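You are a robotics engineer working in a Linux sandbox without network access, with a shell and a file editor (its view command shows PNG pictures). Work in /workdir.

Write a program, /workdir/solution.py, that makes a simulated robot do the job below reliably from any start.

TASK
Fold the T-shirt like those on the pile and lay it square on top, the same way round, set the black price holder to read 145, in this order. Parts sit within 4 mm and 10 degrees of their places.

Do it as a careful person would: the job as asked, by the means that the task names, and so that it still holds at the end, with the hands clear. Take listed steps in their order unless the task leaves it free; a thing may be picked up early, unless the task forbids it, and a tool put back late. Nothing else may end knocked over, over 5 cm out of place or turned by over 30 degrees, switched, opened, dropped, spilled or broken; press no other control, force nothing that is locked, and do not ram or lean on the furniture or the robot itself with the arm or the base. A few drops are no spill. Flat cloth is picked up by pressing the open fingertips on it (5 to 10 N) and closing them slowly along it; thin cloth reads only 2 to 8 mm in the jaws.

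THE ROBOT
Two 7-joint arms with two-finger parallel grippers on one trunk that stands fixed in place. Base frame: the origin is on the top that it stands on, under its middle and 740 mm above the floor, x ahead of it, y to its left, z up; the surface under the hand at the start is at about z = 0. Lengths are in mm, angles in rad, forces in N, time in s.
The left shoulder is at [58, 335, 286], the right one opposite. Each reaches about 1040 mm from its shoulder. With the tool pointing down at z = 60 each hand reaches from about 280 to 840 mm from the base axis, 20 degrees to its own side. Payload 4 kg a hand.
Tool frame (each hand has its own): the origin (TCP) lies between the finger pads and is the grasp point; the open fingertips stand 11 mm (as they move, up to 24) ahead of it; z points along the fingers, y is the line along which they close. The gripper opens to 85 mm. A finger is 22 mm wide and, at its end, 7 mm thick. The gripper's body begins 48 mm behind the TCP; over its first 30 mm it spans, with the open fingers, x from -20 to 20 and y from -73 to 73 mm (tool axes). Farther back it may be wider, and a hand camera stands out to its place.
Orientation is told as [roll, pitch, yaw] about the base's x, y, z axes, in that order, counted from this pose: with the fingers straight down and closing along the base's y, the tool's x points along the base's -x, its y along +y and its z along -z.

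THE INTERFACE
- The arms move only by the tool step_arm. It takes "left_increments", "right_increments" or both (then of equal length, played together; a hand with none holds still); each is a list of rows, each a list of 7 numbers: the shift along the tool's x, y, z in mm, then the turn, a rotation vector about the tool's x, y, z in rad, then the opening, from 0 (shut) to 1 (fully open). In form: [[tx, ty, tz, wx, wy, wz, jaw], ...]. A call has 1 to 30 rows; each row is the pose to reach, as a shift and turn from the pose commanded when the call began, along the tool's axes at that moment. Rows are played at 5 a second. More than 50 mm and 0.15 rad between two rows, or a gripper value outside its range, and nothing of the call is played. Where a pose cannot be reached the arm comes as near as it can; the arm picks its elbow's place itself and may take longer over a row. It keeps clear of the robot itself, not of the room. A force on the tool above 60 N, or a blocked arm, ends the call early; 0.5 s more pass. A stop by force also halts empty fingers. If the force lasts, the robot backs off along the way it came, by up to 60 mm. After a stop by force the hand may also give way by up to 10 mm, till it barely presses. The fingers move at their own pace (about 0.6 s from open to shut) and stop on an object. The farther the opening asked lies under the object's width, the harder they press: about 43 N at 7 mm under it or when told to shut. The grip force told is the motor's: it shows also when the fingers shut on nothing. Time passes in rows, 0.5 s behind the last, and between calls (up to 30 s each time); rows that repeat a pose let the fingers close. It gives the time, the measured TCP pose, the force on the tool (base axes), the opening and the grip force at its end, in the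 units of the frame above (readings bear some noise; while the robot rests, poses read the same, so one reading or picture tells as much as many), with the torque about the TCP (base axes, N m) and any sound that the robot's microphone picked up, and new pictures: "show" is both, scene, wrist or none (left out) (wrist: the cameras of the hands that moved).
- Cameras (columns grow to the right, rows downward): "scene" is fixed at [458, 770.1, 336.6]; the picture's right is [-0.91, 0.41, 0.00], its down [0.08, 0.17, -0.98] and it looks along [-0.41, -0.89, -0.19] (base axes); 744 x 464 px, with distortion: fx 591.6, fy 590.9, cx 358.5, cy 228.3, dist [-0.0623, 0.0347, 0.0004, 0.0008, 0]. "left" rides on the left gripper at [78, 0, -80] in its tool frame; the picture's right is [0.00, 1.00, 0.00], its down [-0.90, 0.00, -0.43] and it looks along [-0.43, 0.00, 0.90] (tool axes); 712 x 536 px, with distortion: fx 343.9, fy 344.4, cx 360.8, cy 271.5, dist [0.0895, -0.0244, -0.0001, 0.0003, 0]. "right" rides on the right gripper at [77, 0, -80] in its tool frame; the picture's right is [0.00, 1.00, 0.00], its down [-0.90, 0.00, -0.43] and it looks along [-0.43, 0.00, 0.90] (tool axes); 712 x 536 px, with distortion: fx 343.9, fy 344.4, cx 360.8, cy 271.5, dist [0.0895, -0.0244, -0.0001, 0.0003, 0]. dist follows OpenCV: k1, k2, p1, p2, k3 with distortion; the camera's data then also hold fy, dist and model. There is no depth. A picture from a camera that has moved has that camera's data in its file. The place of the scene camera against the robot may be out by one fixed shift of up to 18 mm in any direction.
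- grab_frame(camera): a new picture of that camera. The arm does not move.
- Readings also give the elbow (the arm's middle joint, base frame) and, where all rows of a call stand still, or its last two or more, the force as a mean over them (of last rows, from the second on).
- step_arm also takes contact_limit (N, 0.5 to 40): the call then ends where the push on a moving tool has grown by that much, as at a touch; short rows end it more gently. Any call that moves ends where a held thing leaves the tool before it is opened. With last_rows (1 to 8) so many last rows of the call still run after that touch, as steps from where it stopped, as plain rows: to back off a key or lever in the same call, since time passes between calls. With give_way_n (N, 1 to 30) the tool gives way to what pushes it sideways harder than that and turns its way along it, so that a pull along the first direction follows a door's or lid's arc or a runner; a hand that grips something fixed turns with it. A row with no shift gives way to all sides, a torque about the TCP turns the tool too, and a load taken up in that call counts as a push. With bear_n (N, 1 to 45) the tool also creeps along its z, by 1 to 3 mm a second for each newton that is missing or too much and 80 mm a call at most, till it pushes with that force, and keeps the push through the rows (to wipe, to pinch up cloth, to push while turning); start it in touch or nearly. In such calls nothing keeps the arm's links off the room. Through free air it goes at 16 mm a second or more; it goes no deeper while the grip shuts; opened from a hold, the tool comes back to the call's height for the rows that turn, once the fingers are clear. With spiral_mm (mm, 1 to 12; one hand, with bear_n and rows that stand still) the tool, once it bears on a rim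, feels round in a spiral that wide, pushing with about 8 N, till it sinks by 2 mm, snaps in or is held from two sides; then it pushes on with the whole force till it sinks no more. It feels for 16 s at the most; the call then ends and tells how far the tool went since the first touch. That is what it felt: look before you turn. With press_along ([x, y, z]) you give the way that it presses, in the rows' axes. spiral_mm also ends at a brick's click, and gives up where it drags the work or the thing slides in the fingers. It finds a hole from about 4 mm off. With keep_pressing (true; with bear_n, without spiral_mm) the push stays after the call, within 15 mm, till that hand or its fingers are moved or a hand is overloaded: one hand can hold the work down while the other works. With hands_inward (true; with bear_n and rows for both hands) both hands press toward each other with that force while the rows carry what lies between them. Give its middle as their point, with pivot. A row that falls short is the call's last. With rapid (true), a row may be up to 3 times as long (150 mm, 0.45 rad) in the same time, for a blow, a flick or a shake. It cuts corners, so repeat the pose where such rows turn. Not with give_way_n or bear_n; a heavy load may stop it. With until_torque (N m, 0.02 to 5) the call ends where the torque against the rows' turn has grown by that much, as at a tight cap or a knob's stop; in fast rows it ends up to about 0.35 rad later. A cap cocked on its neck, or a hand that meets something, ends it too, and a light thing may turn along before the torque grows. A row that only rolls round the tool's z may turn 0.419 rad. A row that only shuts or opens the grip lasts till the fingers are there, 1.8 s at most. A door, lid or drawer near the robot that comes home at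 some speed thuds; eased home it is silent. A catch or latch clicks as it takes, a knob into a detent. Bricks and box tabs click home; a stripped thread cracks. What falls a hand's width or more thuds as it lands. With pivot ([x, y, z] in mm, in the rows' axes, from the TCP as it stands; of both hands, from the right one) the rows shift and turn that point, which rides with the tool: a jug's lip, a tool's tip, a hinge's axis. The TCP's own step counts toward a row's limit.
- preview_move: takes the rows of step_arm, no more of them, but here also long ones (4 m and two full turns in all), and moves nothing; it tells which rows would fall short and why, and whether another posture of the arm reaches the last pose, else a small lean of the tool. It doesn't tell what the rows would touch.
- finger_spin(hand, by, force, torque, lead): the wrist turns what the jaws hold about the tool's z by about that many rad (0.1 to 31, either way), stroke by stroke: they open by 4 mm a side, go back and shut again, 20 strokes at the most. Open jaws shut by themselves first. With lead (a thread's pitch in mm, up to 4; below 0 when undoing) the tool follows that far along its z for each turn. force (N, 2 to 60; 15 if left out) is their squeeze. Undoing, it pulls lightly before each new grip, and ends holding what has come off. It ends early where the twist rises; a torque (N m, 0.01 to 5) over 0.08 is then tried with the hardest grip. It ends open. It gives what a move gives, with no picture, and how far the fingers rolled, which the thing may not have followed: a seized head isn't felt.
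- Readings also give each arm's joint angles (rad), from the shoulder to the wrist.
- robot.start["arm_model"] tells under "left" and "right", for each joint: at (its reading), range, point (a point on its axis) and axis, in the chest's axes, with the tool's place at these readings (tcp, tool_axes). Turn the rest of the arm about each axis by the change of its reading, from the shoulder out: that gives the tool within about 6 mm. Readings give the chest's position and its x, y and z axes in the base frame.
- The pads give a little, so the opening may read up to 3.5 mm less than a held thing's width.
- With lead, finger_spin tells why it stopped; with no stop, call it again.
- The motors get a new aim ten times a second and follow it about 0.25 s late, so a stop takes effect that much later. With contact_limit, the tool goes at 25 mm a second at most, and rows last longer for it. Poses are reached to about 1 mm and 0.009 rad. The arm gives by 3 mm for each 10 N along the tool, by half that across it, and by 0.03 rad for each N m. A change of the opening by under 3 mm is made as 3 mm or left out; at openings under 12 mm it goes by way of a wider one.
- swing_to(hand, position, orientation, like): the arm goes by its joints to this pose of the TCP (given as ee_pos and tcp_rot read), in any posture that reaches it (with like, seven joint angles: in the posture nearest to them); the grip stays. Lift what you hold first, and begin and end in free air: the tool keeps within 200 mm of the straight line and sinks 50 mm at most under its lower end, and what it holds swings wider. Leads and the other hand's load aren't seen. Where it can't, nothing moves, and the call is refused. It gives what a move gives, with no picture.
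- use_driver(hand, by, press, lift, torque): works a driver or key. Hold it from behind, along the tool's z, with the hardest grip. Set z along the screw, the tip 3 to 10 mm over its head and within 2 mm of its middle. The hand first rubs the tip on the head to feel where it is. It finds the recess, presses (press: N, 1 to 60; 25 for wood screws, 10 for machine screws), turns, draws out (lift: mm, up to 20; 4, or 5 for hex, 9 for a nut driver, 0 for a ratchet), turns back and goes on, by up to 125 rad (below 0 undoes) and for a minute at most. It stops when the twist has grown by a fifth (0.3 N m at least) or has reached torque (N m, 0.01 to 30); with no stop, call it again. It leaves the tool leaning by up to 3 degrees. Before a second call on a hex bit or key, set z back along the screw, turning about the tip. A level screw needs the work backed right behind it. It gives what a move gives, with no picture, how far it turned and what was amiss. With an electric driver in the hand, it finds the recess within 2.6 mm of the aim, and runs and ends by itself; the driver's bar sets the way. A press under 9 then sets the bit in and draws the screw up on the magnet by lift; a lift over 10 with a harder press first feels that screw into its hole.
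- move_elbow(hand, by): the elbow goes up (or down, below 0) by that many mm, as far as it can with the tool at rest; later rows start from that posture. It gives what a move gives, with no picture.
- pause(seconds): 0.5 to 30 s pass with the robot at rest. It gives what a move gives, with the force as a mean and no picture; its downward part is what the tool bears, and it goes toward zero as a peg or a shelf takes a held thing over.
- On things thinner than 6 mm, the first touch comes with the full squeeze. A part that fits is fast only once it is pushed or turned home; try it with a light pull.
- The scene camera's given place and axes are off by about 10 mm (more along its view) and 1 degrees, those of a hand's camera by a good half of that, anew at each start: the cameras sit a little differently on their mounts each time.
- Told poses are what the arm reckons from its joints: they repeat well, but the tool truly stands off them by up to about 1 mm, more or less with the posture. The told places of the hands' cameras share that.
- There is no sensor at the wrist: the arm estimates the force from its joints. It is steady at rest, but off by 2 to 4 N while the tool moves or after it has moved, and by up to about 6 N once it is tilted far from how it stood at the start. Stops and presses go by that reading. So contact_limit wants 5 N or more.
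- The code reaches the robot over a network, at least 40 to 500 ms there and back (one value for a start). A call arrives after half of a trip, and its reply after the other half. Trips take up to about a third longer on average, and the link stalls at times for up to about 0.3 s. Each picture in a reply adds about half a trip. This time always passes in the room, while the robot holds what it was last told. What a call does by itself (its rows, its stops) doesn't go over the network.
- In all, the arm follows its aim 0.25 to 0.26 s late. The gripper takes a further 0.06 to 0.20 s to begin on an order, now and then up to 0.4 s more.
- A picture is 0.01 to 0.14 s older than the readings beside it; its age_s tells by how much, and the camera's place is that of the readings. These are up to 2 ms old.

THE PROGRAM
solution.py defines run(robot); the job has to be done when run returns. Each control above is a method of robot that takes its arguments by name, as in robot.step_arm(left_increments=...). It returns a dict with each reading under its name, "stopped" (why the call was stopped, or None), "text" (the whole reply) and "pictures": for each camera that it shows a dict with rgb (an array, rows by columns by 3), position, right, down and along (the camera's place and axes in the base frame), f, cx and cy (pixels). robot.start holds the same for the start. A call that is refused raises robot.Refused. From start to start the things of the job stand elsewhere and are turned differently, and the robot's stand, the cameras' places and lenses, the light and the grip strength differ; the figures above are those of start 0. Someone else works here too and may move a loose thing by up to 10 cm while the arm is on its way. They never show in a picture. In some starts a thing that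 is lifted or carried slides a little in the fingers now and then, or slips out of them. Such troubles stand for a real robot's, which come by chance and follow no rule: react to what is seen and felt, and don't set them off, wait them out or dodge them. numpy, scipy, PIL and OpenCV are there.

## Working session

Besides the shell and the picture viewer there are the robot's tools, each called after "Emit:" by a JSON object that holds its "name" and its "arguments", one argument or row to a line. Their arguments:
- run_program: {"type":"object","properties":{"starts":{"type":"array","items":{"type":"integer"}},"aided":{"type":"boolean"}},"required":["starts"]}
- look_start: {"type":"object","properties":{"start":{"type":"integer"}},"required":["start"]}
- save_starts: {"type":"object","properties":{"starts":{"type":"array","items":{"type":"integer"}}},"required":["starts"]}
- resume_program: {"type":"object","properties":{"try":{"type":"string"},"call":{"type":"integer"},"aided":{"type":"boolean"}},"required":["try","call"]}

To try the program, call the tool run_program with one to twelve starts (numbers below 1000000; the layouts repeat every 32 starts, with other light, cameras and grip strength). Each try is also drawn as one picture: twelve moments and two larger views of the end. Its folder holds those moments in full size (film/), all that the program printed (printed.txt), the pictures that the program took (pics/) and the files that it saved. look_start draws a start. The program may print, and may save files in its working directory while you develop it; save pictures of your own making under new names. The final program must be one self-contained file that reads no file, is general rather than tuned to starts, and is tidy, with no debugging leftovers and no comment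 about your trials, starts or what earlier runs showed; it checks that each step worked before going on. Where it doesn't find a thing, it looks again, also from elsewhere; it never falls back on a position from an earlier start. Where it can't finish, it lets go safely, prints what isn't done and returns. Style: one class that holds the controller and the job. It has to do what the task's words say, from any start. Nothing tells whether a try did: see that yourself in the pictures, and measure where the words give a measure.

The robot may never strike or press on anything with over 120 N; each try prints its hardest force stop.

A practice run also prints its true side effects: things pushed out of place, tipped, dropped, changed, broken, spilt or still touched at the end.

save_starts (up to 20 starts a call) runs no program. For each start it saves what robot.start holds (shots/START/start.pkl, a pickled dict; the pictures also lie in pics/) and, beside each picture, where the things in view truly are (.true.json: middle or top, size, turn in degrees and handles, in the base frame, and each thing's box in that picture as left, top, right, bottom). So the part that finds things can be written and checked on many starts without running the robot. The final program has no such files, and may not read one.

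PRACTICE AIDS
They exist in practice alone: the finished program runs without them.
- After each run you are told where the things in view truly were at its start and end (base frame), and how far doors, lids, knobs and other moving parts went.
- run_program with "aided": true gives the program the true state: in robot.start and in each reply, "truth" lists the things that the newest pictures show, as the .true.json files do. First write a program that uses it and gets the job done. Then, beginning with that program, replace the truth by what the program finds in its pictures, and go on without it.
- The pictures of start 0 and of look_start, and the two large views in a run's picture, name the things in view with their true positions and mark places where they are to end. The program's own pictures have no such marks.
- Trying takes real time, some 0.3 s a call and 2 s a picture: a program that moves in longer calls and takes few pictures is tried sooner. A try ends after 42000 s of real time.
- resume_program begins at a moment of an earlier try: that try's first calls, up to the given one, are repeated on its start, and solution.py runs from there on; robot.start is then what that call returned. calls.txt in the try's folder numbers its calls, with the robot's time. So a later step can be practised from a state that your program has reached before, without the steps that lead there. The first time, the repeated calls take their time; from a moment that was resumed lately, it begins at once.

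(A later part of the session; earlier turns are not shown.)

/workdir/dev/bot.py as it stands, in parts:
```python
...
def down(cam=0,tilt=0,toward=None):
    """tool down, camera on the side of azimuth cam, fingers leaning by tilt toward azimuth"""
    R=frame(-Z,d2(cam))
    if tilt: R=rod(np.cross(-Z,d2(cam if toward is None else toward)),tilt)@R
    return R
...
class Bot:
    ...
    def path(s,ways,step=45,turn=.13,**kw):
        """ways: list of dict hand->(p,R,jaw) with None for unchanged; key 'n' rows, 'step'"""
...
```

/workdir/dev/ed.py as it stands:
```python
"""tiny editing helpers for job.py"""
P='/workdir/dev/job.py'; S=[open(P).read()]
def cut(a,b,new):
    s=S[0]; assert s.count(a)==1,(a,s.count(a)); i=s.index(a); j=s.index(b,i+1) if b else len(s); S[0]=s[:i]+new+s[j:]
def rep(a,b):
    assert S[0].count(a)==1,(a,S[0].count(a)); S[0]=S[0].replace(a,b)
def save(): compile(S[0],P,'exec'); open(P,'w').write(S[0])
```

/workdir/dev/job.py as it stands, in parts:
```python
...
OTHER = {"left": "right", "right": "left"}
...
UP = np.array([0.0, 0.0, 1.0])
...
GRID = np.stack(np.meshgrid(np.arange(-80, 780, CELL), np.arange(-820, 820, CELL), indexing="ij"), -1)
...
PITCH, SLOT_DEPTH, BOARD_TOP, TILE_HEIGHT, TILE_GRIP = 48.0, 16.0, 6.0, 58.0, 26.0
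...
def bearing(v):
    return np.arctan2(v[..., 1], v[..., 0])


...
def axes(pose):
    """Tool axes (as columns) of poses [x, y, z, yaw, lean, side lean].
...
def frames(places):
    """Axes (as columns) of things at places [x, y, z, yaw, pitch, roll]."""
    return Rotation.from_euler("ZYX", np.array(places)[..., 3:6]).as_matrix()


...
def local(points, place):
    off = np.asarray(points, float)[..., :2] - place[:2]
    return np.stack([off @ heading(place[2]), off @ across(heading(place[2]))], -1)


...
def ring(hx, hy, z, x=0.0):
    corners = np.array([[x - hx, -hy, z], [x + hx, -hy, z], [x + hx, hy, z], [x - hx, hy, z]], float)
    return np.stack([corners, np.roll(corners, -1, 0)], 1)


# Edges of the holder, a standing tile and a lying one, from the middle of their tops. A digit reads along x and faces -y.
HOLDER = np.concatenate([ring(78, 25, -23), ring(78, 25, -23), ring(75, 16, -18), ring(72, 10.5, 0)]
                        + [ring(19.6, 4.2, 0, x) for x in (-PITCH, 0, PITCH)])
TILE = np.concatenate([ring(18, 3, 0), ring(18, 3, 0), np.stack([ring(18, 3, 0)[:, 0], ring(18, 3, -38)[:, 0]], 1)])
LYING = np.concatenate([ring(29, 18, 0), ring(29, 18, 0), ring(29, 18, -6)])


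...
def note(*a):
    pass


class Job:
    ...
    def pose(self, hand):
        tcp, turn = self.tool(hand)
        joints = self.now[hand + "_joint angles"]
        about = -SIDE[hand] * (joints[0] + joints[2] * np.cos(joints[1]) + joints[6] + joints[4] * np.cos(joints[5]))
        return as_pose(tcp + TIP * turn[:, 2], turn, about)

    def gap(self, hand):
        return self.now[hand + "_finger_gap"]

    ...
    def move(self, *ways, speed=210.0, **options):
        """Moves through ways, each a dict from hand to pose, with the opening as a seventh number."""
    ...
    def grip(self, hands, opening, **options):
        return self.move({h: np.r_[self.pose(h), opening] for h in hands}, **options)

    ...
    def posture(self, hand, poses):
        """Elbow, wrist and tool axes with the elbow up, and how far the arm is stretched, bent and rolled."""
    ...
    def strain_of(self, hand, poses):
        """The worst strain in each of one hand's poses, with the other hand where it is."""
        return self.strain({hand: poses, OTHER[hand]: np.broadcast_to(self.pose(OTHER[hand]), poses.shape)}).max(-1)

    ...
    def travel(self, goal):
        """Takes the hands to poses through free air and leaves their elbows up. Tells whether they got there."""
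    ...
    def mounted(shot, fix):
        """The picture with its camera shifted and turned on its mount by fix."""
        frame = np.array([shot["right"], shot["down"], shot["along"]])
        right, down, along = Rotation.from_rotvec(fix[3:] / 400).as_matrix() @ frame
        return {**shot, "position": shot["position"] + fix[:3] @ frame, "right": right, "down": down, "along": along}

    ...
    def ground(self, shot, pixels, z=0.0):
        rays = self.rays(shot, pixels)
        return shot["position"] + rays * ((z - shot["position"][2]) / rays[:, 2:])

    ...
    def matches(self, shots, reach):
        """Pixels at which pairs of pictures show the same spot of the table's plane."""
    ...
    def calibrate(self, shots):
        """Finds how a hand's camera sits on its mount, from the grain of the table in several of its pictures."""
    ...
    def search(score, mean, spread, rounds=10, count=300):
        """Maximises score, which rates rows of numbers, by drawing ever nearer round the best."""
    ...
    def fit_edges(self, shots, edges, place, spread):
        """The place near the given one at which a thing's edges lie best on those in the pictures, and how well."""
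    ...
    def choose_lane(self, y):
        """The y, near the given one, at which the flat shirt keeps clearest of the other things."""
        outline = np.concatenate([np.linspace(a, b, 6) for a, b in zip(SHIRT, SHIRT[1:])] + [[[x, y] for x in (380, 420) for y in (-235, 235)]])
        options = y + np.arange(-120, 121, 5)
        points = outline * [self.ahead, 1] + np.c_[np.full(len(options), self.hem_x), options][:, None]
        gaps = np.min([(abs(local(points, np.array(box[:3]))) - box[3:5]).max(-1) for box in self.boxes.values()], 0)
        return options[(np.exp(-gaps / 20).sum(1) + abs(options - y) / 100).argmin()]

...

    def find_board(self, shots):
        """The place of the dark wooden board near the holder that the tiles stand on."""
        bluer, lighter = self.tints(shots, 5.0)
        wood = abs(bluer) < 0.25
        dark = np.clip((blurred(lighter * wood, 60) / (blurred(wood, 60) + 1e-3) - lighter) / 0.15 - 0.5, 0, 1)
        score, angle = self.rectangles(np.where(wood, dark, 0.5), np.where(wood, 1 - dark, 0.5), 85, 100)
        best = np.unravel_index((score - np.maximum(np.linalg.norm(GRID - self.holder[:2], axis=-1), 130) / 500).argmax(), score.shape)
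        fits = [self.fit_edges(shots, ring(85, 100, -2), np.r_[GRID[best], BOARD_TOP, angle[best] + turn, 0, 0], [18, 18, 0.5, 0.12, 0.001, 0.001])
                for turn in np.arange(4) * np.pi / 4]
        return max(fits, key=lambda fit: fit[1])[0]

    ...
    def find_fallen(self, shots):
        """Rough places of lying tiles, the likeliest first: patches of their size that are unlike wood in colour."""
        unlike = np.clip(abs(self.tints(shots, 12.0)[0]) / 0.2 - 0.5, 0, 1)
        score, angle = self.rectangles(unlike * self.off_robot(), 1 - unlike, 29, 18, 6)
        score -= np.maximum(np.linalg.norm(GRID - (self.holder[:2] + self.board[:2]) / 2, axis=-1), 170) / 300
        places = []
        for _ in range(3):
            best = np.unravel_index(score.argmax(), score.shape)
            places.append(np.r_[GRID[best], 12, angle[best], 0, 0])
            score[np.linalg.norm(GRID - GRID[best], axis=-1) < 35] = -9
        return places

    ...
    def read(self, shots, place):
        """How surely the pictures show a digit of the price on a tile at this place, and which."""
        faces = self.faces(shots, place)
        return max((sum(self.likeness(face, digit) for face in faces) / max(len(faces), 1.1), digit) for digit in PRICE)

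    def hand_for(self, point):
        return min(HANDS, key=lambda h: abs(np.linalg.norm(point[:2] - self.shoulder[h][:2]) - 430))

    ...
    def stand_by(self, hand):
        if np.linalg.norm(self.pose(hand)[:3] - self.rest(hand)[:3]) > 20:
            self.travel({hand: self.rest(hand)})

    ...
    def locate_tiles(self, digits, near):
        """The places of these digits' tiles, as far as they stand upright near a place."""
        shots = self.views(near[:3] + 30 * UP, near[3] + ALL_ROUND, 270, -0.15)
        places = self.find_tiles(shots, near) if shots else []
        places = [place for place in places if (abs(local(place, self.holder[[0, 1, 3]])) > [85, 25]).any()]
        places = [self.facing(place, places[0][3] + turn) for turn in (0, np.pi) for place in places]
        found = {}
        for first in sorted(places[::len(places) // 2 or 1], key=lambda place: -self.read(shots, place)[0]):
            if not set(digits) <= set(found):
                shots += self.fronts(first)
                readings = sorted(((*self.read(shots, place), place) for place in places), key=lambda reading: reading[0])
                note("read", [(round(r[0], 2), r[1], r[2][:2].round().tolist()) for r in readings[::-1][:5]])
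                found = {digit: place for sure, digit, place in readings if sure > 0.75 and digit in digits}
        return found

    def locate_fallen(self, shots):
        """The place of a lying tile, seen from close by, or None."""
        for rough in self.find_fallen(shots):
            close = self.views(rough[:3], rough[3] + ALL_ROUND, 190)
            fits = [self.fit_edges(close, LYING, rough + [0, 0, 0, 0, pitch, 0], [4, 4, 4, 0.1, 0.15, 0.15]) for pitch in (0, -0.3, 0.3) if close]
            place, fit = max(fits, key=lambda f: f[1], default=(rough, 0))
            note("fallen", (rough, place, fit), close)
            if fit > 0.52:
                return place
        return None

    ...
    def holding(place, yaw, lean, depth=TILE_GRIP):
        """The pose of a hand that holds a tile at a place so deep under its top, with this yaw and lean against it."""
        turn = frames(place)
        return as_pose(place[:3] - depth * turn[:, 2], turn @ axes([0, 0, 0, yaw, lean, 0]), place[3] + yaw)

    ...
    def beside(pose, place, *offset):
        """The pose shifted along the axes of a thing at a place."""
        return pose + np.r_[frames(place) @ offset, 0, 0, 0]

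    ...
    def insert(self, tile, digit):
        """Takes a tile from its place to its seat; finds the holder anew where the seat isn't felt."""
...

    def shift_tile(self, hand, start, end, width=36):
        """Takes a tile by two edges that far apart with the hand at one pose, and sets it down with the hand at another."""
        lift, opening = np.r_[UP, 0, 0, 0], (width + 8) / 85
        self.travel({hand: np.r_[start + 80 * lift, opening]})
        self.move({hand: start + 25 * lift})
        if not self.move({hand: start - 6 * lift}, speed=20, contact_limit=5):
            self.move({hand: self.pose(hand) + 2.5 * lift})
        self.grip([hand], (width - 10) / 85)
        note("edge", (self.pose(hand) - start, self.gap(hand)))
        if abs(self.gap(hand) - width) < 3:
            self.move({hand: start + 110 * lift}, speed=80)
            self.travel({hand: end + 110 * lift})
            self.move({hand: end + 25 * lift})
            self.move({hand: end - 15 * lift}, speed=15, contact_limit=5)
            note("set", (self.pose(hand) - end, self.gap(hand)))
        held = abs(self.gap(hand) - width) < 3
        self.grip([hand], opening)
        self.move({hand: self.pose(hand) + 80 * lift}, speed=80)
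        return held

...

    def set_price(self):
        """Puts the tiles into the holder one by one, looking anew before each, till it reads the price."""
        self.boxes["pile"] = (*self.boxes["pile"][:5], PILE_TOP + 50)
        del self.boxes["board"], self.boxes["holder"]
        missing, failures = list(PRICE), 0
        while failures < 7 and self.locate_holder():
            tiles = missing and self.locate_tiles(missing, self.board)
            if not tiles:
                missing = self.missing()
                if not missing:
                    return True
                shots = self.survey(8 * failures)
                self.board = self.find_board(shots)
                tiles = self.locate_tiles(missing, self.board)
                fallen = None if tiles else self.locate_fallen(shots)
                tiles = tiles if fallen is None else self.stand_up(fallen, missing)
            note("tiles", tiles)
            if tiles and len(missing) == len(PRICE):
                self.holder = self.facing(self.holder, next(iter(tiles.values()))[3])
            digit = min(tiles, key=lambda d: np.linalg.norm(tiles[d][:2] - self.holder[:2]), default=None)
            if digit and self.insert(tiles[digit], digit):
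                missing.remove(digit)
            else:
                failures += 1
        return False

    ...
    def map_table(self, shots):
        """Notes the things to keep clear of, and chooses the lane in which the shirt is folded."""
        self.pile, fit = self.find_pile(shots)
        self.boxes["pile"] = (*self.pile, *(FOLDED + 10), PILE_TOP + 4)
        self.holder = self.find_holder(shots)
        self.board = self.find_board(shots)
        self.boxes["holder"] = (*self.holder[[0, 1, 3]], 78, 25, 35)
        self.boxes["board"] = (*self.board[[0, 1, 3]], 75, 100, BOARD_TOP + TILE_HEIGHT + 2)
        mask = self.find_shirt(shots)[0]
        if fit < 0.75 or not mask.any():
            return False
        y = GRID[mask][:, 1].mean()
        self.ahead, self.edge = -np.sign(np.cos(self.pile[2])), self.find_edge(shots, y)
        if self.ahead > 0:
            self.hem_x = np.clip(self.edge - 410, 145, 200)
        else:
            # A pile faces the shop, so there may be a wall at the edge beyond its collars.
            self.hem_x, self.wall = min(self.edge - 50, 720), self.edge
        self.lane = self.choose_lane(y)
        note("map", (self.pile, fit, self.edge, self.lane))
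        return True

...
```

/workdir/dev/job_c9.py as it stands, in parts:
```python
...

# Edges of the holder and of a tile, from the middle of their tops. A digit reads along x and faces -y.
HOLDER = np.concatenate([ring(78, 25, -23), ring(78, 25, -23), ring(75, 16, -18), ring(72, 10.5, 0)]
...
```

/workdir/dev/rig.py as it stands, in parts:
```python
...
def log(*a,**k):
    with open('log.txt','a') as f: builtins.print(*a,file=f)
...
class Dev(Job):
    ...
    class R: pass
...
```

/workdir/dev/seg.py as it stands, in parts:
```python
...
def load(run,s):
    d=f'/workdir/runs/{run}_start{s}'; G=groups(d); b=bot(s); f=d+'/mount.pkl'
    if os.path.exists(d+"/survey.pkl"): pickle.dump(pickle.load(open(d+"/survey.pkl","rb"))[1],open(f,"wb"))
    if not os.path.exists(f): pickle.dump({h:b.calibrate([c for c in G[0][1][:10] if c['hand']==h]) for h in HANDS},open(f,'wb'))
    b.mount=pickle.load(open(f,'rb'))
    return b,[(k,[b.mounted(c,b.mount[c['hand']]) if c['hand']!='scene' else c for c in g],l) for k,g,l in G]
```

```bash
cd /workdir; cat > pl.sh <<'EOF'
#!/bin/bash
# pl.sh RUN START N: price lines of a log, short
grep -h "^DROPPED\|^FALLEN\|^EDGE\|^SET \|^PRICE\|^SEATED\|left the tool\|Not done\|^TILES\|force on the tool .* above\|60 N$4" /workdir/runs/$1_start$2/log.txt | sed 's/np.float32//g;s/np.float64//g;s/array//g;s/  */ /g;s/[][(),]//g' | sed -E 's/([0-9]\.[0-9]{2})[0-9]+/\1/g' | cut -c1-125 | sed -n "${3:-1,22}p"
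EOF
for s in 258 259 262; do echo == $s; ./pl.sh 051 $s 3,22; done; echo == 277; ./pl.sh 051 277 3,10
```

```text
== 258
DROPPED 0.3
TILES {'5':  453.42 -598.82 65.01 1.58 0.  -0. }
SEATED {'1': 0.02 '4' '4': 0.94 '4' '5': 0.93 '5'}
FALLEN  410. -610. 12. 1.36 0. 0.   409.47 -609.53 18.48 1.23 -0.01 0.23 0.67 409.0 -608.0 14.0 160.0 90
EDGE  0.32 0.61 4.07 0.  -0.  -0.  25.5
EDGE  0.48 -0.25 10.04 -0.  0.  -0.  25.5
EDGE -0.1  -0.35 6.59 -0.  -0.  -0.  25.5
EDGE -0.4  -0.21 -5.24 0.01 -0.  -0.  58.0
SET -0.7  -0.03 2.8  0.  0.  0.  58.0
EDGE  0.29 0.02 8.  -0.  0.  -0.  26.4
TILES {}
SEATED {'1': 0.03 '4' '4': 0.94 '4' '5': 0.91 '5'}
FALLEN  264. -458. 12. 0.56 0. 0.   265.28 -458.65 11.79 0.65 0.72 0.03 0.41 268.0 -467.0 45.0 124.0 1
FALLEN  332. -558. 12. 0.64 0. 0.   330.3 -556.58 -1.13 0.55 0.46 -0.07 0.42 297.0 -504.0 46.0 124.0 8
FALLEN  298. -510. 12. 0.48 0. 0.   292.78 -509.46 20.57 0.6 -0.62 -0.02 0.4 297.0 -504.0 46.0 124.0 8
TILES {}
SEATED {'1': 0.03 '4' '4': 0.94 '4' '5': 0.90 '5'}
FALLEN  262. -456. 12. 0.56 0. 0.   261.4 -461.73 12.03 0.69 -0.45 -0.1  0.41 268.0 -467.0 45.0 124.0 1
FALLEN  328. -554. 12. 0.56 0. 0.   326.15 -558.68 4.03 0.62 -0.31 -0.04 0.41 297.0 -504.0 46.0 124.0 8
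FALLEN  298. -510. 12. 0.48 0. 0.   291.03 -507.94 26.17 0.66 -0.72 -0.07 0.42 297.0 -504.0 46.0 124.0 8
== 259
TILES {'5':  77.71 187.44 63.91 4.82 0.  0.  '1':  87.29 107.54 64.5  4.85 -0.  -0.01}
TILES {'5':  77.53 187.1  63.86 4.82 0.  0. }
SEATED {'1': 0.95 '1' '4': 0.15 '4' '5': 0.94 '5'}
FALLEN 182. 162. 12. 1.68 0. 0.  180.58 163.43 13.26 1.64 0.01 -0.05 0.66 181.0 164.0 9.0 -176.0 90
EDGE  0.21 0.55 5.97 0.  -0.  -0.  25.9
EDGE -0.26 0.14 6.09 -0.  0.  -0.  25.9
EDGE  0.14 0.16 9.73 0.  -0.  0.01 25.9
EDGE -0.08 1.17 -4.03 -0.  0.01 0.01 58.1
SET -0.07 0.29 -1.3  -0.  -0.  -0.  58.1
EDGE -0.55 0.24 2.54 0.  -0.  -0.  36.0
280 step t=576.2 T=559 r465-1911182.21.960.0F-20-2g25.9 stopped in row 7 right hand: the held thing left the tool; the comman
SET  0.28 0.29 -8.56 0.  0.  -0.  25.9
TILES {}
SEATED {'1': 0.94 '1' '4': 0.12 '4' '5': 0.94 '5'}
FALLEN 256. 142. 12. 1.76 0. 0.  250.27 139.61 12.12 1.45 0.02 -0.06 0.46 244.0 138.0 47.0 -96.0 2
FALLEN 248. 38. 12. 1.44 0. 0.  241. 42.85 4.42 1.46 -0.03 -0.36 0.51 234.0 43.0 44.0 -96.0 2
FALLEN 244. 108. 12. 0. 0. 0. 239.1 105.45 1.42 0.02 -0.47 -0.17 0.39 244.0 138.0 47.0 -96.0 2
TILES {}
SEATED {'1': 0.95 '1' '4': 0.13 '4' '5': 0.94 '5'}
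FALLEN 248. 40. 12. 1.36 0. 0.  241.27 42.83 4.63 1.43 0.01 -0.36 0.49 234.0 43.0 44.0 -96.0 2
== 262
TILES {'5':  396.96 -587.55 63.95 1.44 0.  -0.01}
DROPPED 1.0
SEATED {'1': 0.93 '1' '4': 0.94 '4' '5': 0.11 '1'}
FALLEN  174. -542. 12. 1.84 0. 0.   168.61 -545.5 6.62 1.92 -0.01 0.1  0.54 169.0 -546.0 3.0 20.0 90
208 step t=378.9 T=421 r169-5464-1.23-0.0-0.1F-1-22g26.5 stopped in row 1 right hand: the held thing left the tool; the comma
EDGE  0.72 -0.18 4.26 0.  0.01 -0.  26.5
EDGE  2.05 -3.08 4.34 -0.01 0.01 0.01 26.5
EDGE  0.54 -0.33 3.26 -0.  0.  0.  35.1
228 step t=416.3 T=456 r473-21561.47.00.0F-100g25.7 stopped in row 9 right hand: the force on the tool passed its limit at 60
SET 0.38 0.43 6.8  0.01 0.  0.  25.7
229 step t=417.3 T=457 r473-21551.47.00.0F-10-2g44.5 stops so far: 1 the hardest at 60 N
230 step t=418.9 T=458 r473-215851.47.010.0F-10-1g44.5 stops so far: 1 the hardest at 60 N
231 step t=422.4 T=461 l391480329-0.01-0.00.0F-1-10g85.0 r168-545800.35-0.10.01F-200g66.3 stops so far: 1 the hardest at 60 N
232 step t=423.5 T=462 r167-546250.34-0.10.01F0-10g66.3 stops so far: 1 the hardest at 60 N
233 step t=425.7 T=463 r169-545-60.34-0.10.0F1-23g66.7 stops so far: 1 the hardest at 60 N
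234 step t=427.9 T=465 r169-547-20.34-0.09.0F0-12g49.5 stopped in row 1 right hand: the held thing left the tool; the command
EDGE  1.42 -1.08 -1.64 -0.01 0.  -0.01 49.5
235 step t=429.9 T=466 r168-547-20.34-0.09.0F1-11g66.3 stops so far: 1 the hardest at 60 N
236 step t=431.4 T=468 r169-546780.34-0.09-0.0F-1-20g66.3 stops so far: 1 the hardest at 60 N
TILES {}
== 277
TILES {'5':  63.23 197.04 65.79 4.74 0.  0.  '1':  65.71 117.38 65.91 4.75 -0.  0. }
99 step t=238.8 T=248 r1641621302.28.030.02F-2-2-1g0.0 stopped in row 6 right hand: the held thing left the tool; the command
TILES {'5':  50.63 196.23 65.28 4.74 0.  0.23}
SEATED {'1': 0.13 '1' '4': -0.02 '5' '5': 0.94 '5'}
FALLEN 210. 30. 12. 1.68 0. 0.  206.79 29.31 7.61 1.64 -0.01 0.  0.63 207.0 28.0 3.0 -176.0 90
EDGE  0.06 0.22 -0.91 0.  -0.  0.  36.0
SET  0.3  0.41 1.2  -0.  0.  0.  36.0
EDGE -1.19 -0.58 1.96 0.  0.  0.  36.0
```

```bash
cd /workdir/dev && cat > t36.py <<'EOF'
import glob
from rig import *
b=Job.__new__(Job); D=[]; seen=set()
for f in sorted(glob.glob('/workdir/runs/05*/fallen*.pkl')):
    a,c,T=pickle.load(open(f,'rb')); t=min(T,key=lambda t:np.linalg.norm(t['centre'][:2]-a[0][:2]),default=None)
    if not t or not c: continue
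    true=np.linalg.norm(t['centre'][:2]-a[0][:2])<25 and t['centre'][2]<40 and t['tilt']>25
    key=(f.split('/')[-2],true,tuple(np.round(a[0][:2]/30)))
    if key in seen: continue
    seen.add(key); D.append((f,a,c,t,true))
pickle.dump([(f,a[0],t,true) for f,a,c,t,true in D],open('fallen_index.pkl','wb'))
M={'top':ring(29,18,0),'top-':ring(28.5,17.5,0),'mid':np.r_[ring(28.6,17.6,0),ring(28.6,17.6,0),ring(28.6,17.6,0),ring(29,18,-6)]}
for f,a,c,t,true in D:
    if not true: continue
    out=[]
    for k,m in M.items():
        p,q=max((b.fit_edges(c,m,a[0]+[0,0,0,0,pitch,0],[4,4,4,.1,.15,.15]) for pitch in(0,-.3,.3)),key=lambda f:f[1])
        out.append(f'{k} {(p[:3]-3*frames(p)[:,2]-t["centre"]).round(1)} {p[4:].round(2)} {q:.2f}')
    print(f[14:26],t['centre'][2],t['tilt'],' | '.join(out))
print(sum(not d[4] for d in D),'false')
EOF
python3 t36.py | sed 's/  */ /g'; python3 - <<'EOF'
import pickle,cv2,numpy as np,glob
f=sorted(glob.glob('/workdir/runs/051_start277/m*.pkl')); R=[]
for g in f[::-1]:
    c,t,now=pickle.load(open(g,'rb'))
    if np.linalg.norm(c['position'][:2]-[93,178])<130 and len(R)<3: R.append(cv2.resize(c['rgb'][...,::-1],None,fx=.7,fy=.7)); T=t
print([(x['centre'],x['yaw'],x['tilt']) for x in T if x['name']=='number tile'])
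cv2.imwrite('/workdir/view/a.jpg',np.hstack(R))
EOF
```

```text
050_start256 17.0 100 top [ 0.5 -0.5 1.7] [ 0.18 -0.17] 0.76 | top- [ 0.5 -0.6 2.4] [ 0.15 -0.12] 0.70 | mid [ 0.4 -0.6 2.9] [ 0.16 -0.11] 0.67
050_start257 3.0 90 top [ 0.8 0.3 -0.8] [0. 0.02] 0.63 | top- [0.8 0.4 0.5] [ 0.02 -0.03] 0.56 | mid [0.6 0.1 2. ] [-0.04 -0.03] 0.56
050_start258 9.0 90 top [-0.4 -0.9 0. ] [ 0. -0.] 0.82 | top- [-0.4 -0.9 0.7] [0. 0.] 0.75 | mid [-0.4 -0.9 1.7] [ 0.02 -0.01] 0.73
050_start260 12.0 96 top [-0.1 -1.1 1.8] [-0.09 0. ] 0.70 | top- [-0. -1.2 3.1] [-0.09 0.01] 0.67 | mid [-0. -1.3 3.9] [-0.08 0. ] 0.65
051_start258 14.0 90 top [-0.6 -1.1 -0.4] [-0.01 0.15] 0.76 | top- [-0.2 -1.2 1.3] [-0. 0.23] 0.70 | mid [ 0. -1.3 1.8] [-0. 0.19] 0.67
051_start259 9.0 90 top [-0.3 -0.6 0.4] [ 0.01 -0.01] 0.74 | top- [-0.2 -0.7 1.4] [-0.01 0.02] 0.68 | mid [-0.2 -0.7 1.9] [-0. 0.01] 0.65
051_start261 9.0 90 top [ 0.2 -0.6 0.5] [-0.01 -0.01] 0.77 | top- [ 0.2 -0.5 1.6] [0. 0.] 0.67 | mid [ 0.2 -0.6 2.6] [-0. 0.] 0.66
051_start262 3.0 90 top [-0.3 0.5 0. ] [-0.01 0.01] 0.61 | top- [-0.5 0.5 0.5] [0. 0.04] 0.54 | mid [-0.6 0.5 0.6] [-0. 0.08] 0.53
051_start263 12.0 105 top [-0.3 0.2 0.8] [0.26 0.1 ] 0.64 | top- [-0.3 0.2 1.6] [0.24 0.07] 0.59 | mid [-0.2 0.2 1.7] [0.24 0.06] 0.57
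051_start266 3.0 90 top [-0.1 1.2 1.1] [-0. -0.01] 0.74 | top- [-0.1 1.2 1.8] [ 0.01 -0.02] 0.71 | mid [-0.1 1.2 2.5] [ 0.02 -0.03] 0.67
051_start277 3.0 90 top [-0.2 1.3 0.9] [ 0. -0.01] 0.69 | top- [-0.2 1.3 2. ] [-0.01 0.01] 0.66 | mid [-0.2 1.3 2.4] [ 0. -0.] 0.64
051_start277 24.0 90 top [-23.3 14.4 -19.9] [0.84 0.4 ] 0.44 | top- [-23.7 15.7 -24.2] [0.82 0.28] 0.47 | mid [-21.1 20.1 -8.8] [0.7 0.48] 0.44
23 false
[([93.0, 178.0, 24.0], -18.0, 90), ([217.0, 142.0, 46.0], -41.0, 2), ([254.0, 111.0, 45.0], -41.0, 3)]
```

View /workdir/view/a.jpg

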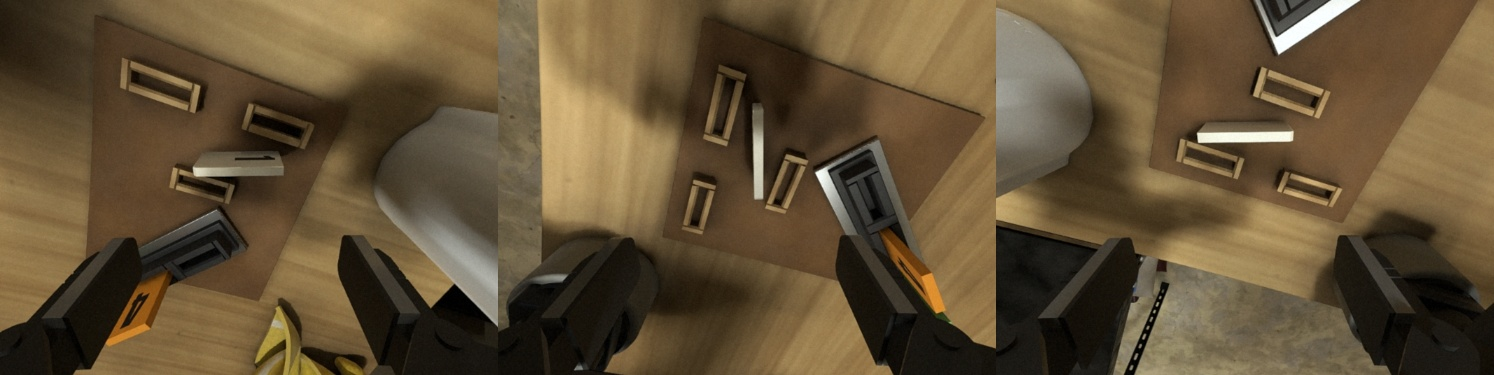

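```bash
cd /workdir/dev && cat > /tmp/e1.py <<'EOF'
import sys; sys.path.insert(0,'/workdir/dev')
from ed import *
rep('''LYING = np.concatenate([ring(29, 18, 0), ring(29, 18, 0), ring(29, 18, -6)])
''','')
rep('''# Edges of the holder, a standing tile and a lying one, from''','''# Edges of the holder and of a tile, from''')
rep('''self.fit_edges(close, LYING, rough + [0, 0, 0, 0, pitch, 0], [4, 4, 4, 0.1, 0.15, 0.15]) for pitch in (0, -0.3, 0.3) if close]''',
'''self.fit_edges(close, ring(29, 18, 0), rough + [0, 0, 20 * abs(pitch), 0, pitch, 0], [4, 4, 4, 0.1, 0.15, 0.15])
                    for pitch in (0, -0.3, 0.3, -0.7, 0.7) if close]''')
rep('if fit > 0.52:','if fit > 0.57:')
rep('''        score -= np.maximum(np.linalg.norm(GRID - (self.holder[:2] + self.board[:2]) / 2, axis=-1), 170) / 300
''','''        off = np.minimum(np.linalg.norm(GRID - (self.holder[:2] + self.board[:2]) / 2, axis=-1) - 170, np.linalg.norm(GRID - self.spot[:2], axis=-1) - 60)
        score -= np.maximum(off, 0) / 300 + 0.5 * (abs(local(GRID, self.holder[[0, 1, 3]])) < [80, 30]).all(-1)
''')
rep('''        self.lane = self.choose_lane(y)
''','''        self.lane = self.choose_lane(y)
        self.spot = np.array([470, self.lane, 0.0])
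''')
cut('''    def shift_tile(self, hand, start, end, width=36):''','''    def set_price(self):''','''    def shift_tile(self, hand, start, end, width, play):
        """Takes a tile by two edges that far apart with the hand at one pose, and sets it down with the hand at another.

        Either pose is given up where the hand touches on the way down.
        """
        lift, opening = np.r_[UP, 0, 0, 0], (width + play) / 85
        self.travel({hand: np.r_[start + 90 * lift, opening]})
        self.move({hand: start + 30 * lift})
        if not self.move({hand: start}, speed=20, contact_limit=5):
            self.move({hand: self.pose(hand) + 2 * lift})
        self.grip([hand], (width - 10) / 85)
        note("edge", (self.pose(hand) - start, self.gap(hand)))
        if abs(self.gap(hand) - width) < 1:
            self.move({hand: start + 110 * lift}, speed=80)
            self.travel({hand: end + 110 * lift})
            self.move({hand: end + 30 * lift})
            self.move({hand: end}, speed=15, contact_limit=5)
            note("set", (self.pose(hand) - end, self.gap(hand)))
        held = abs(self.gap(hand) - width) < 1
        self.grip([hand], opening)
        self.move({hand: self.pose(hand) + 80 * lift}, speed=80)
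        return held

    def easiest(self, hand, tracks):
        """Of lists of poses, the one that strains and rolls the arm least."""
        return min(np.array(tracks), key=lambda poses: self.strain_of(hand, poses).max() + abs(self.posture(hand, poses)[5]).max())

    def fetch(self, tile, goal):
        """Lays a fallen tile down at another place. Tries one grip after another, as things beside it may stop a finger."""
        hand, halves = self.hand_for(tile), np.pi * np.arange(-2, 3)
        self.stand_by(OTHER[hand])
        for along, turn, width in ((0, 0, 36), (0, np.pi / 2, 58), (24, 0, 36), (-24, 0, 36)):
            tracks = [[self.beside(self.holding(tile, a + turn, 0, 12), tile, along, 0, 0),
                       self.beside(self.holding(goal, b + turn, 0, 3), goal, along * np.cos(a - b), 0, 0)] for a in halves for b in halves]
            if self.shift_tile(hand, *self.easiest(hand, tracks), width, 8):
                return True
        return False

    def stand_up(self, tile, digits):
        """Takes a fallen tile to the empty lane and turns it end over end till it stands upright. Gives its place."""
        hand = self.hand_for(self.spot)
        ahead = bearing(self.spot - self.shoulder[hand])
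        start, end = self.easiest(hand, [[np.r_[self.spot, ahead + off, lean, 0] for lean in (0.96, 0.96 - np.pi / 2)] for off in (1.9, -1.9)])
        if not self.fetch(tile, np.r_[self.spot + 6 * UP, start[3], 0, 0]):
            return {}
        self.stand_by(OTHER[hand])
        for lying in (True, False, True, False):
            heights, offset = ((3.5, TILE_HEIGHT / 2 - 10), [9, 0, 4]) if lying else ((TILE_HEIGHT / 2, 0), [-8, 0, 4])
            if not self.shift_tile(hand, *(pose + np.r_[z * UP + axes(pose) @ offset, 0, 0, 0] for pose, z in zip((start, end), heights)), 36, 36):
                break
            tiles = lying and self.locate_tiles(digits, np.r_[self.spot, ahead])
            if tiles:
                return tiles
        return {}

''')
save()
EOF
python3 /tmp/e1.py; cat > t37.py <<'EOF'
from rig import *
b=Job.__new__(Job); out=[]
for f,rough,t,true in pickle.load(open('fallen_index.pkl','rb')):
    if true: continue
    c=pickle.load(open(f,'rb'))[1]
    out.append(round(max(b.fit_edges(c,ring(29,18,0),rough+[0,0,20*abs(p),0,p,0],[4,4,4,.1,.15,.15])[1] for p in(0,-.3,.3,-.7,.7)),2))
print(np.sort(out))
EOF
python3 t37.py; cd ..; for s in 261 266 264; do echo == $s; ./pl.sh 051 $s 3,16 | grep -v TILES; done; grep -c . runs/051_start258/log.txt; grep "^EDGE" runs/051_start258/log.txt | tail -5 | cut -c1-80
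```

```text
[0.22 0.25 0.35 0.39 0.4  0.42 0.44 0.44 0.44 0.45 0.46 0.47 0.48 0.48 0.48 0.52 0.53 0.55 0.55 0.55 0.55 0.55 0.56]
== 261
DROPPED 0.3
SEATED {'1': 0.00 '5' '4': 0.94 '4' '5': 0.94 '5'}
FALLEN  438. -580. 12. 1.68 0. 0.   437.17 -580.62 14.3 1.65 0. -0.01 0.68 437.0 -580.0 9.0 5.0 90
EDGE -0.27 0.03 8.2  -0.  -0.  -0.  26.4
EDGE  0.01 0.06 9.16 0.  0.  -0.  26.4
EDGE  0.5  -0.19 7.85 -0.01 0.  0.  26.4
EDGE -0.23 0.24 -5.4  0.  0.  -0.01 58.1
SET  0.01 0.35 -2.9  -0.01 0.  0.  58.1
EDGE  0.01 0.05 1.78 0.  0.  -0.  36.0
SET  0.06 0.48 0.41 -0.  -0.  -0.  36.0
SEATED {'1': 0.94 '1' '4': 0.94 '4' '5': 0.94 '5'}
PRICE True 302 638
== 266
DROPPED 0.0
SEATED {'1': 0.03 '4' '4': 0.94 '4' '5': 0.93 '5'}
FALLEN  496. -408. 12. 3.04 0. 0.   498.85 -406.95 8.07 3.06 -0. -0.07 0.66 499.0 -408.0 3.0 -94.0 90
EDGE  0.46 0.24 0.77 -0.  0.  -0.  35.9
SET -0.49 0.07 3.9  -0.  0.  0.  35.5
EDGE -0.55 -0.2  2.06 0.  0.  0.  35.9
SET -0.42 0.38 0.09 0.  -0.  0.  35.9
EDGE -0.02 0.02 -6.28 0.  0.  0.  35.9
SET -0.25 -0.46 1.03 -0.  -0.  0.  35.9
EDGE -0.57 -0.06 1.8  0.  -0.  -0.01 35.9
SET -0.77 -0.28 6.55 0.  0.  -0.  35.9
SEATED {'1': 0.94 '1' '4': 0.94 '4' '5': 0.90 '5'}
== 264
SEATED {'1': 0.30 '1' '4': 0.33 '4' '5': 0.27 '4'}
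SEATED {'1': 0.95 '1' '4': 0.94 '4' '5': 0.93 '5'}
PRICE True 258 514
803
EDGE (array([ 0.29,  0.02,  8.  , -0.  ,  0.  , -0.  ]), 26.4)
EDGE (array([ 0.08, -0.74,  2.57,  0.  ,  0.01, -0.  ]), 41.2)
EDGE (array([-0.63, -0.76,  1.81, -0.01,  0.01, -0.  ]), 41.5)
EDGE (array([0.27, 0.04, 3.03, 0.  , 0.  , 0.  ]), 41.5)
EDGE (array([ 1.47, -2.03, 30.26, -0.  ,  0.01,  0.  ]), 52.5)
```

```bash
cd /workdir && grep -h "^HOLDER\|^SEATED\|^DROPPED\|^SOUND\|^INHAND\|^TILES\|left the tool" runs/051_start264/log.txt | sed 's/np.float32//g;s/np.float64//g;s/array//g;s/  */ /g' | cut -c1-110; cd dev; python3 - <<'EOF'
import sys; sys.path.insert(0,'/workdir/dev')
from ed import *
rep('''        score -= np.maximum(off, 0) / 300 + 0.5 * (abs(local(GRID, self.holder[[0, 1, 3]])) < [80, 30]).all(-1)
''','''        score -= np.maximum(off, 0) / 300 + 9 * self.on_holder(GRID)
''')
rep('''        places = [place for place in places if (abs(local(place, self.holder[[0, 1, 3]])) > [85, 25]).any()]''','''        places = [place for place in places if not self.on_holder(place)]''')
rep('''            if fit > 0.57:''','''            if fit > 0.57 and not self.on_holder(place):''')
rep('''    def find_board(self, shots):''','''    def on_holder(self, points):
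        return (abs(local(points, self.holder[[0, 1, 3]])) < [85, 26]).all(-1)

    def find_board(self, shots):''')
save()
EOF
```

```text
HOLDER (([ 270.09, -500.23, 26.36, 0.56, 0. , -0.02]), (0.46428889485270536))
TILES {'5': ([ 429.43, -600.41, 63.98, 1.6 , 0. , -0. ]), '4': ([ 367.2 , -560.94, 62.82, 1.6 , 0. , 0. ]), '1
DROPPED 0.3
INHAND [-40.9 -72.6 111.8] 74.0 0 0.0
HOLDER (([ 272.57, -499.7 , 27.5 , 0.56, 0.02, 0. ]), (0.45357854833313915))
TILES {'4': ([ 346.29, -539.67, 68.19, 1.22, -0. , 0. ]), '1': ([ 427.35, -518.55, 63.23, 1.6 , -0. , 0. ])}
INHAND [-0.9 0.1 31. ] 33.0 1 6.1
SOUND (0.0, 0.0, ([-0.22, -0.25, 10.21]))
SOUND (0, 7, ([ 0.32, 6.85, 23.9 ]))
SOUND (0, 0, ([ 0.52, -0.01, 10.21]))
HOLDER (([ 272.38, -500.54, 28.32, 0.57, 0.02, 0.01]), (0.4659336481943584))
TILES {'5': ([ 430.02, -600.81, 63.39, 1.6 , -0. , 0. ]), '1': ([ 427.75, -518.21, 63.14, 1.6 , -0. , 0. ])}
INHAND [ 1.8 0.2 26. ] 33.0 2 6.1
SOUND (0.0, 0.0, ([ 0.35, -0.69, 2.21]))
HOLDER (([ 275.13, -497.81, 29.52, 0.57, 0.07, -0.03]), (0.429432758896657))
SEATED {'1': ((0.30557612), '1'), '4': ((0.3303238), '4'), '5': ((0.27362958), '4')}
TILES {'5': ([ 429.3 , -599.86, 65.07, 1.58, 0. , -0.01])}
INHAND [-1. 0.4 27.3] 32.0 5 6.1
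SOUND (0.0, 0.0, ([ 0.91, -0.71, 24.2 ]))
SOUND (0, 7, ([ 0.89, 7.42, 23.86]))
SOUND (0, 0, ([-1.07, 0.7 , 24.11]))
SOUND (2.5, 0, ([ 4.2 , -0.02, 24.45]))
SOUND (-2.5, 0, ([-3.17, -0.16, 21.52]))
SOUND (5, 0, ([ 5.61, 0.35, 24.26]))
SOUND (-5, 0, ([-5.22, -0.46, 9.52]))
HOLDER (([ 269.56, -499.26, 33.38, 0.53, -0.03, -0.02]), (0.5156577506938281))
SEATED {'1': ((0.9502772), '1'), '4': ((0.949558), '4'), '5': ((0.93705934), '5')}
```

```bash
cd /workdir/dev && cat > t38.py <<'EOF'
"""offline: holder fits on logged runs -> holders.pkl"""
import glob,re
from rig import *
b=Job.__new__(Job); D=[]
for d in sorted(sum((glob.glob(f'/workdir/runs/{a}') for a in sys.argv[1:]),[])):
    L=open(d+'/log.txt').read().split('\n'); G=[]; M=None; k=0
    P=lambda n,h:pickle.load(open(f'{d}/m{n:03d}_{h}.pkl','rb'))
    for l in L:
        m=re.match(r'\[(\d+)\] grab.* (left|right)$',l.strip())
        if m: G.append((int(m[1]),m[2]))
        if l.startswith('MAP'): S=G[:10]
        if l.startswith('HOLDER') and k<4:
            k+=1; h=G[-1][1]; M=M if M is not None else b.calibrate([{**P(n,g)[0],'open':True} for n,g in S if g==h])
            H=np.array(re.search(r'\[(.*?)\]',l)[1].split(','),float); X=[P(n,g) for n,g in G[-4:]]
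            t=[t for t in X[-1][1] if t['name']=='price holder']
            if t: D.append((d[-12:],[(f'{d}/m{n:03d}_{g}.pkl') for n,g in G[-4:]],M,H,t[0]))
            print(d[-12:],M.round(1) if k==1 else '',(H[:3]-13.5*frames(H)[:,2]-t[0]['centre']).round(1) if t else None,l[-22:-15],flush=True)
pickle.dump(D,open('holders.pkl','wb'))
EOF
python3 t38.py '051*' '050*' '049*' | sed 's/  */ /g' | awk '{printf "%s%s", ($1!=p?"\n":" | "), ($1!=p?$0:substr($0,13)); p=$1}'
```

```text
049_start224 [-2.2 -2.8 1.2 0.7 0.8 -3.5] [ 0.5 -0.2 0.9] 4(0.627 |  [ 1.2 -0.2 1.3] 4(0.597 |  [ 0.8 -0.2 1.1] 4(0.595 |  [0.9 0.2 0.4] 4(0.565
049_start227 [-7.4 -5.1 0.5 -1. -0.3 2.9] [0.4 0.1 2.2] 4(0.630 |  [0.3 1. 2.5] 4(0.584 |  [0.2 0.9 2.3] 4(0.587 |  [0.1 0.5 1.1] 4(0.557
049_start230 [-2.3 4.4 0.2 2.9 -2.9 -3.3] [-0.2 -0.2 2.6] 4(0.598 |  [-0.2 -0.2 2.4] 4(0.569 |  [ 0.7 -0.7 2.4] 4(0.544 |  [1.7 0.4 2.2] 4(0.501
049_start233 [ 2.4 1.8 -1.9 2.3 -3.7 0.7] [-0.5 -0. 1.6] 4(0.594 |  [-0.5 0.7 1.7] 4(0.586 |  [-0.8 0.4 2.4] 4(0.558 |  [-0.7 0.6 1.7] 4(0.544
049_start236 [ 6. -0.8 -6.6 3. -4.4 -2.2] [-0.3 -0.2 1. ] 4(0.613 |  [-0.5 -0.2 0.9] 4(0.581 |  [-0.6 -0.1 0.7] 4(0.556 |  [-1. 0.6 1.1] 4(0.516
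049_start245 [ 0.1 3.6 4.6 1.4 -0.2 -4.1] [-0.4 0.9 1. ] 4(0.641 |  [-0.4 0.5 1.3] 64(0.62 |  [-1.1 0.7 0.5] 4(0.580 |  [-1.3 0.9 0.1] 4(0.548
050_start256 [ 5.2 1.8 7.2 2.6 4. -0.4] [ 0.4 -0.2 3.1] 4(0.565 |  [ 0.4 -0.2 3.3] 4(0.548 |  [-0.4 -0.1 3.4] 4(0.546 |  [ 1.5 -0.6 3.3] 4(0.529
050_start257 [-2. -1.3 -4.4 3.9 0.6 -1.1] [ 0.1 -0.8 0.4] 4(0.587 |  [ 0.1 -0.6 0.7] 64(0.57 |  [ 0.3 -0.3 0.6] 4(0.561 |  [ 0.4 -0.1 -0.1] 4(0.537
050_start258 [ 3.7 2.2 -4.5 3.2 -1.2 -3. ] [-0.1 -0.6 2.1] 4(0.617 |  [ 0.5 -0.9 2.2] 4(0.577 |  [-0.1 -0.6 2.1] 4(0.588 |  [-0.3 -0. 1.7] 4(0.564
050_start260 [-2. 4.5 -0.8 -1.2 2.8 1.5] [ 0. -0.8 0.5] 4(0.583 |  [-0.2 -0.9 1.1] 4(0.577 |  [-0. -1. 1.2] 4(0.561 |  [ 0. -0.7 0. ] 4(0.546
051_start258 [ 3.8 2.2 -4.3 3.1 -1.1 -2.9] [-0.1 -0.9 2.1] 4(0.628 |  [ 0.1 -0.8 2.2] 4(0.585 |  [ 0. -0.7 1.9] 4(0.590 |  [-0.4 -0.1 1.7] 4(0.558
051_start259 [-1.5 1.7 7.8 -0.5 -2.1 -0.2] [-0.2 -0.9 2.1] 4(0.629 |  [-0.4 -1.3 1.8] 4(0.622 |  [-0.4 -1.1 1.8] 4(0.619 |  [-0.3 -0.1 1.7] 4(0.569
051_start261 [-3. -0.8 12. 1.2 -2.8 4.5] [ 0.4 -0.7 1.3] 4(0.610 |  [ 0.9 -0.9 1.4] 4(0.579 |  [ 0.9 -0.8 1.1] 4(0.576 |  [ 1. -0.7 1.5] 4(0.542
051_start262 [-1.3 4.1 -2.3 2.8 -0.5 -2.6] [0.2 0.4 1.4] 64(0.60 |  [-0.2 0.5 1.8] 4(0.577 |  [0.1 0.7 1.9] 4(0.551 |  [-0.3 0.7 2.5] 4(0.550
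051_start263 [-0.8 -3.7 3.2 2.8 -1.1 0.7] [0. 1.1 1.4] 4(0.579 |  [0.4 0.9 1.3] 4(0.546 |  [0.3 1. 1.5] 4(0.538 |  [0.4 1.1 1.2] 4(0.546
051_start264 [-11. -0.3 2.6 4.6 -2.8 2.1] [-1.8 -1.5 -5.1] (0.4642 |  [ 0.3 -0.8 -4. ] (0.4535 |  [ 0.1 -0.6 -3.2] 4(0.465 |  [ 3.6 2.3 -1.9] 64(0.42
051_start266 [ 4.6 4.4 -11.4 -2.8 -0.4 0.7] [-0.4 1.4 1.4] 4(0.642 |  [-0.1 1.8 0.9] 64(0.60 |  [-0.1 1.7 1. ] 64(0.60 |  [0.5 0.9 1. ] 4(0.562
051_start277 [ 6. 5.5 11.1 -3.2 0.7 -4.7] [0.6 1.4 4.5] 4(0.610 |  [0.4 1.4 3.9] 4(0.615 |  [0.8 1.4 4.5] 4(0.605 |  [-0.2 1.5 3.7] 4(0.588
```

```bash
cd /workdir/dev && cat > t39.py <<'EOF'
import glob,re
from rig import *
b=Job.__new__(Job); D=[x for x in pickle.load(open('holders.pkl','rb')) if x[0].endswith('264')]
d='/workdir/runs/051_start264'
S=[{**pickle.load(open(f,'rb'))[0],'open':True} for f in sorted(glob.glob(d+'/m*_right.pkl'))[:5]]
M=D[0][2]
for fix in (np.zeros(6),M):
  for reach in(24,5):
    mm=b.matches([b.mounted(s,fix) for s in S],reach); mv=[b.mounted(s,fix) for s in S]
    print(reach,[(i,j,len(a),float(np.median(np.linalg.norm(b.ground(mv[i],a)-b.ground(mv[j],c),axis=1)).round(1))) for i,j,a,c in mm])
M2=b.calibrate([b.mounted(s,M) for s in S]); print(M,M2)
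for name,F,M,H,t in D[:1]:
    X=[b.mounted(pickle.load(open(f,'rb'))[0],M) for f in F]
    for st in(H,np.r_[t['centre'][:2],33,H[3],0,0]): print(b.fit_edges(X,HOLDER,st,[3,3,2,.04,.03,.05]))
    X=[b.mounted(x,M2) for x in X]; print(b.fit_edges(X,HOLDER,H,[3,3,2,.04,.03,.05]))
cv2.imwrite('/workdir/view/a.jpg',np.hstack([cv2.resize(s['rgb'][...,::-1],None,fx=.5,fy=.5) for s in S]))
EOF
python3 t39.py
```

```text
24 [(0, 1, 73, 9.0), (0, 2, 72, 15.6), (0, 3, 68, 18.1), (0, 4, 64, 21.8), (1, 2, 82, 8.2), (1, 3, 86, 12.2), (1, 4, 82, 19.6), (2, 3, 83, 5.7), (2, 4, 76, 14.3), (3, 4, 69, 9.4)]
5 [(0, 1, 11, 6.0), (0, 2, 4, 6.0), (0, 3, 1, 5.8), (1, 2, 23, 6.8), (1, 3, 2, 3.5), (2, 3, 65, 5.3), (2, 4, 5, 3.9), (3, 4, 11, 6.1)]
24 [(0, 1, 70, 1.4), (0, 2, 77, 0.8), (0, 3, 105, 3.3), (0, 4, 71, 1.0), (1, 2, 84, 1.7), (1, 3, 95, 1.8), (1, 4, 86, 1.6), (2, 3, 87, 2.2), (2, 4, 80, 1.6), (3, 4, 84, 3.3)]
5 [(0, 1, 58, 1.1), (0, 2, 68, 0.8), (0, 3, 60, 1.1), (0, 4, 65, 1.2), (1, 2, 74, 1.3), (1, 3, 80, 1.7), (1, 4, 83, 1.6), (2, 3, 69, 1.6), (2, 4, 76, 1.7), (3, 4, 59, 2.5)]
[-10.98  -0.26   2.62   4.64  -2.81   2.11] [-1.27 -0.61  0.21  0.41 -1.07  0.08]
(array([ 273.98, -497.91,   26.57,    0.56,   -0.02,   -0.02]), np.float64(0.46101753635835274))
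(array([ 273.96, -497.93,   26.64,    0.56,   -0.02,   -0.02]), np.float64(0.46065339599924016))
(array([ 270.03, -502.72,   26.85,    0.56,    0.  ,    0.03]), np.float64(0.43155893398271356))
```

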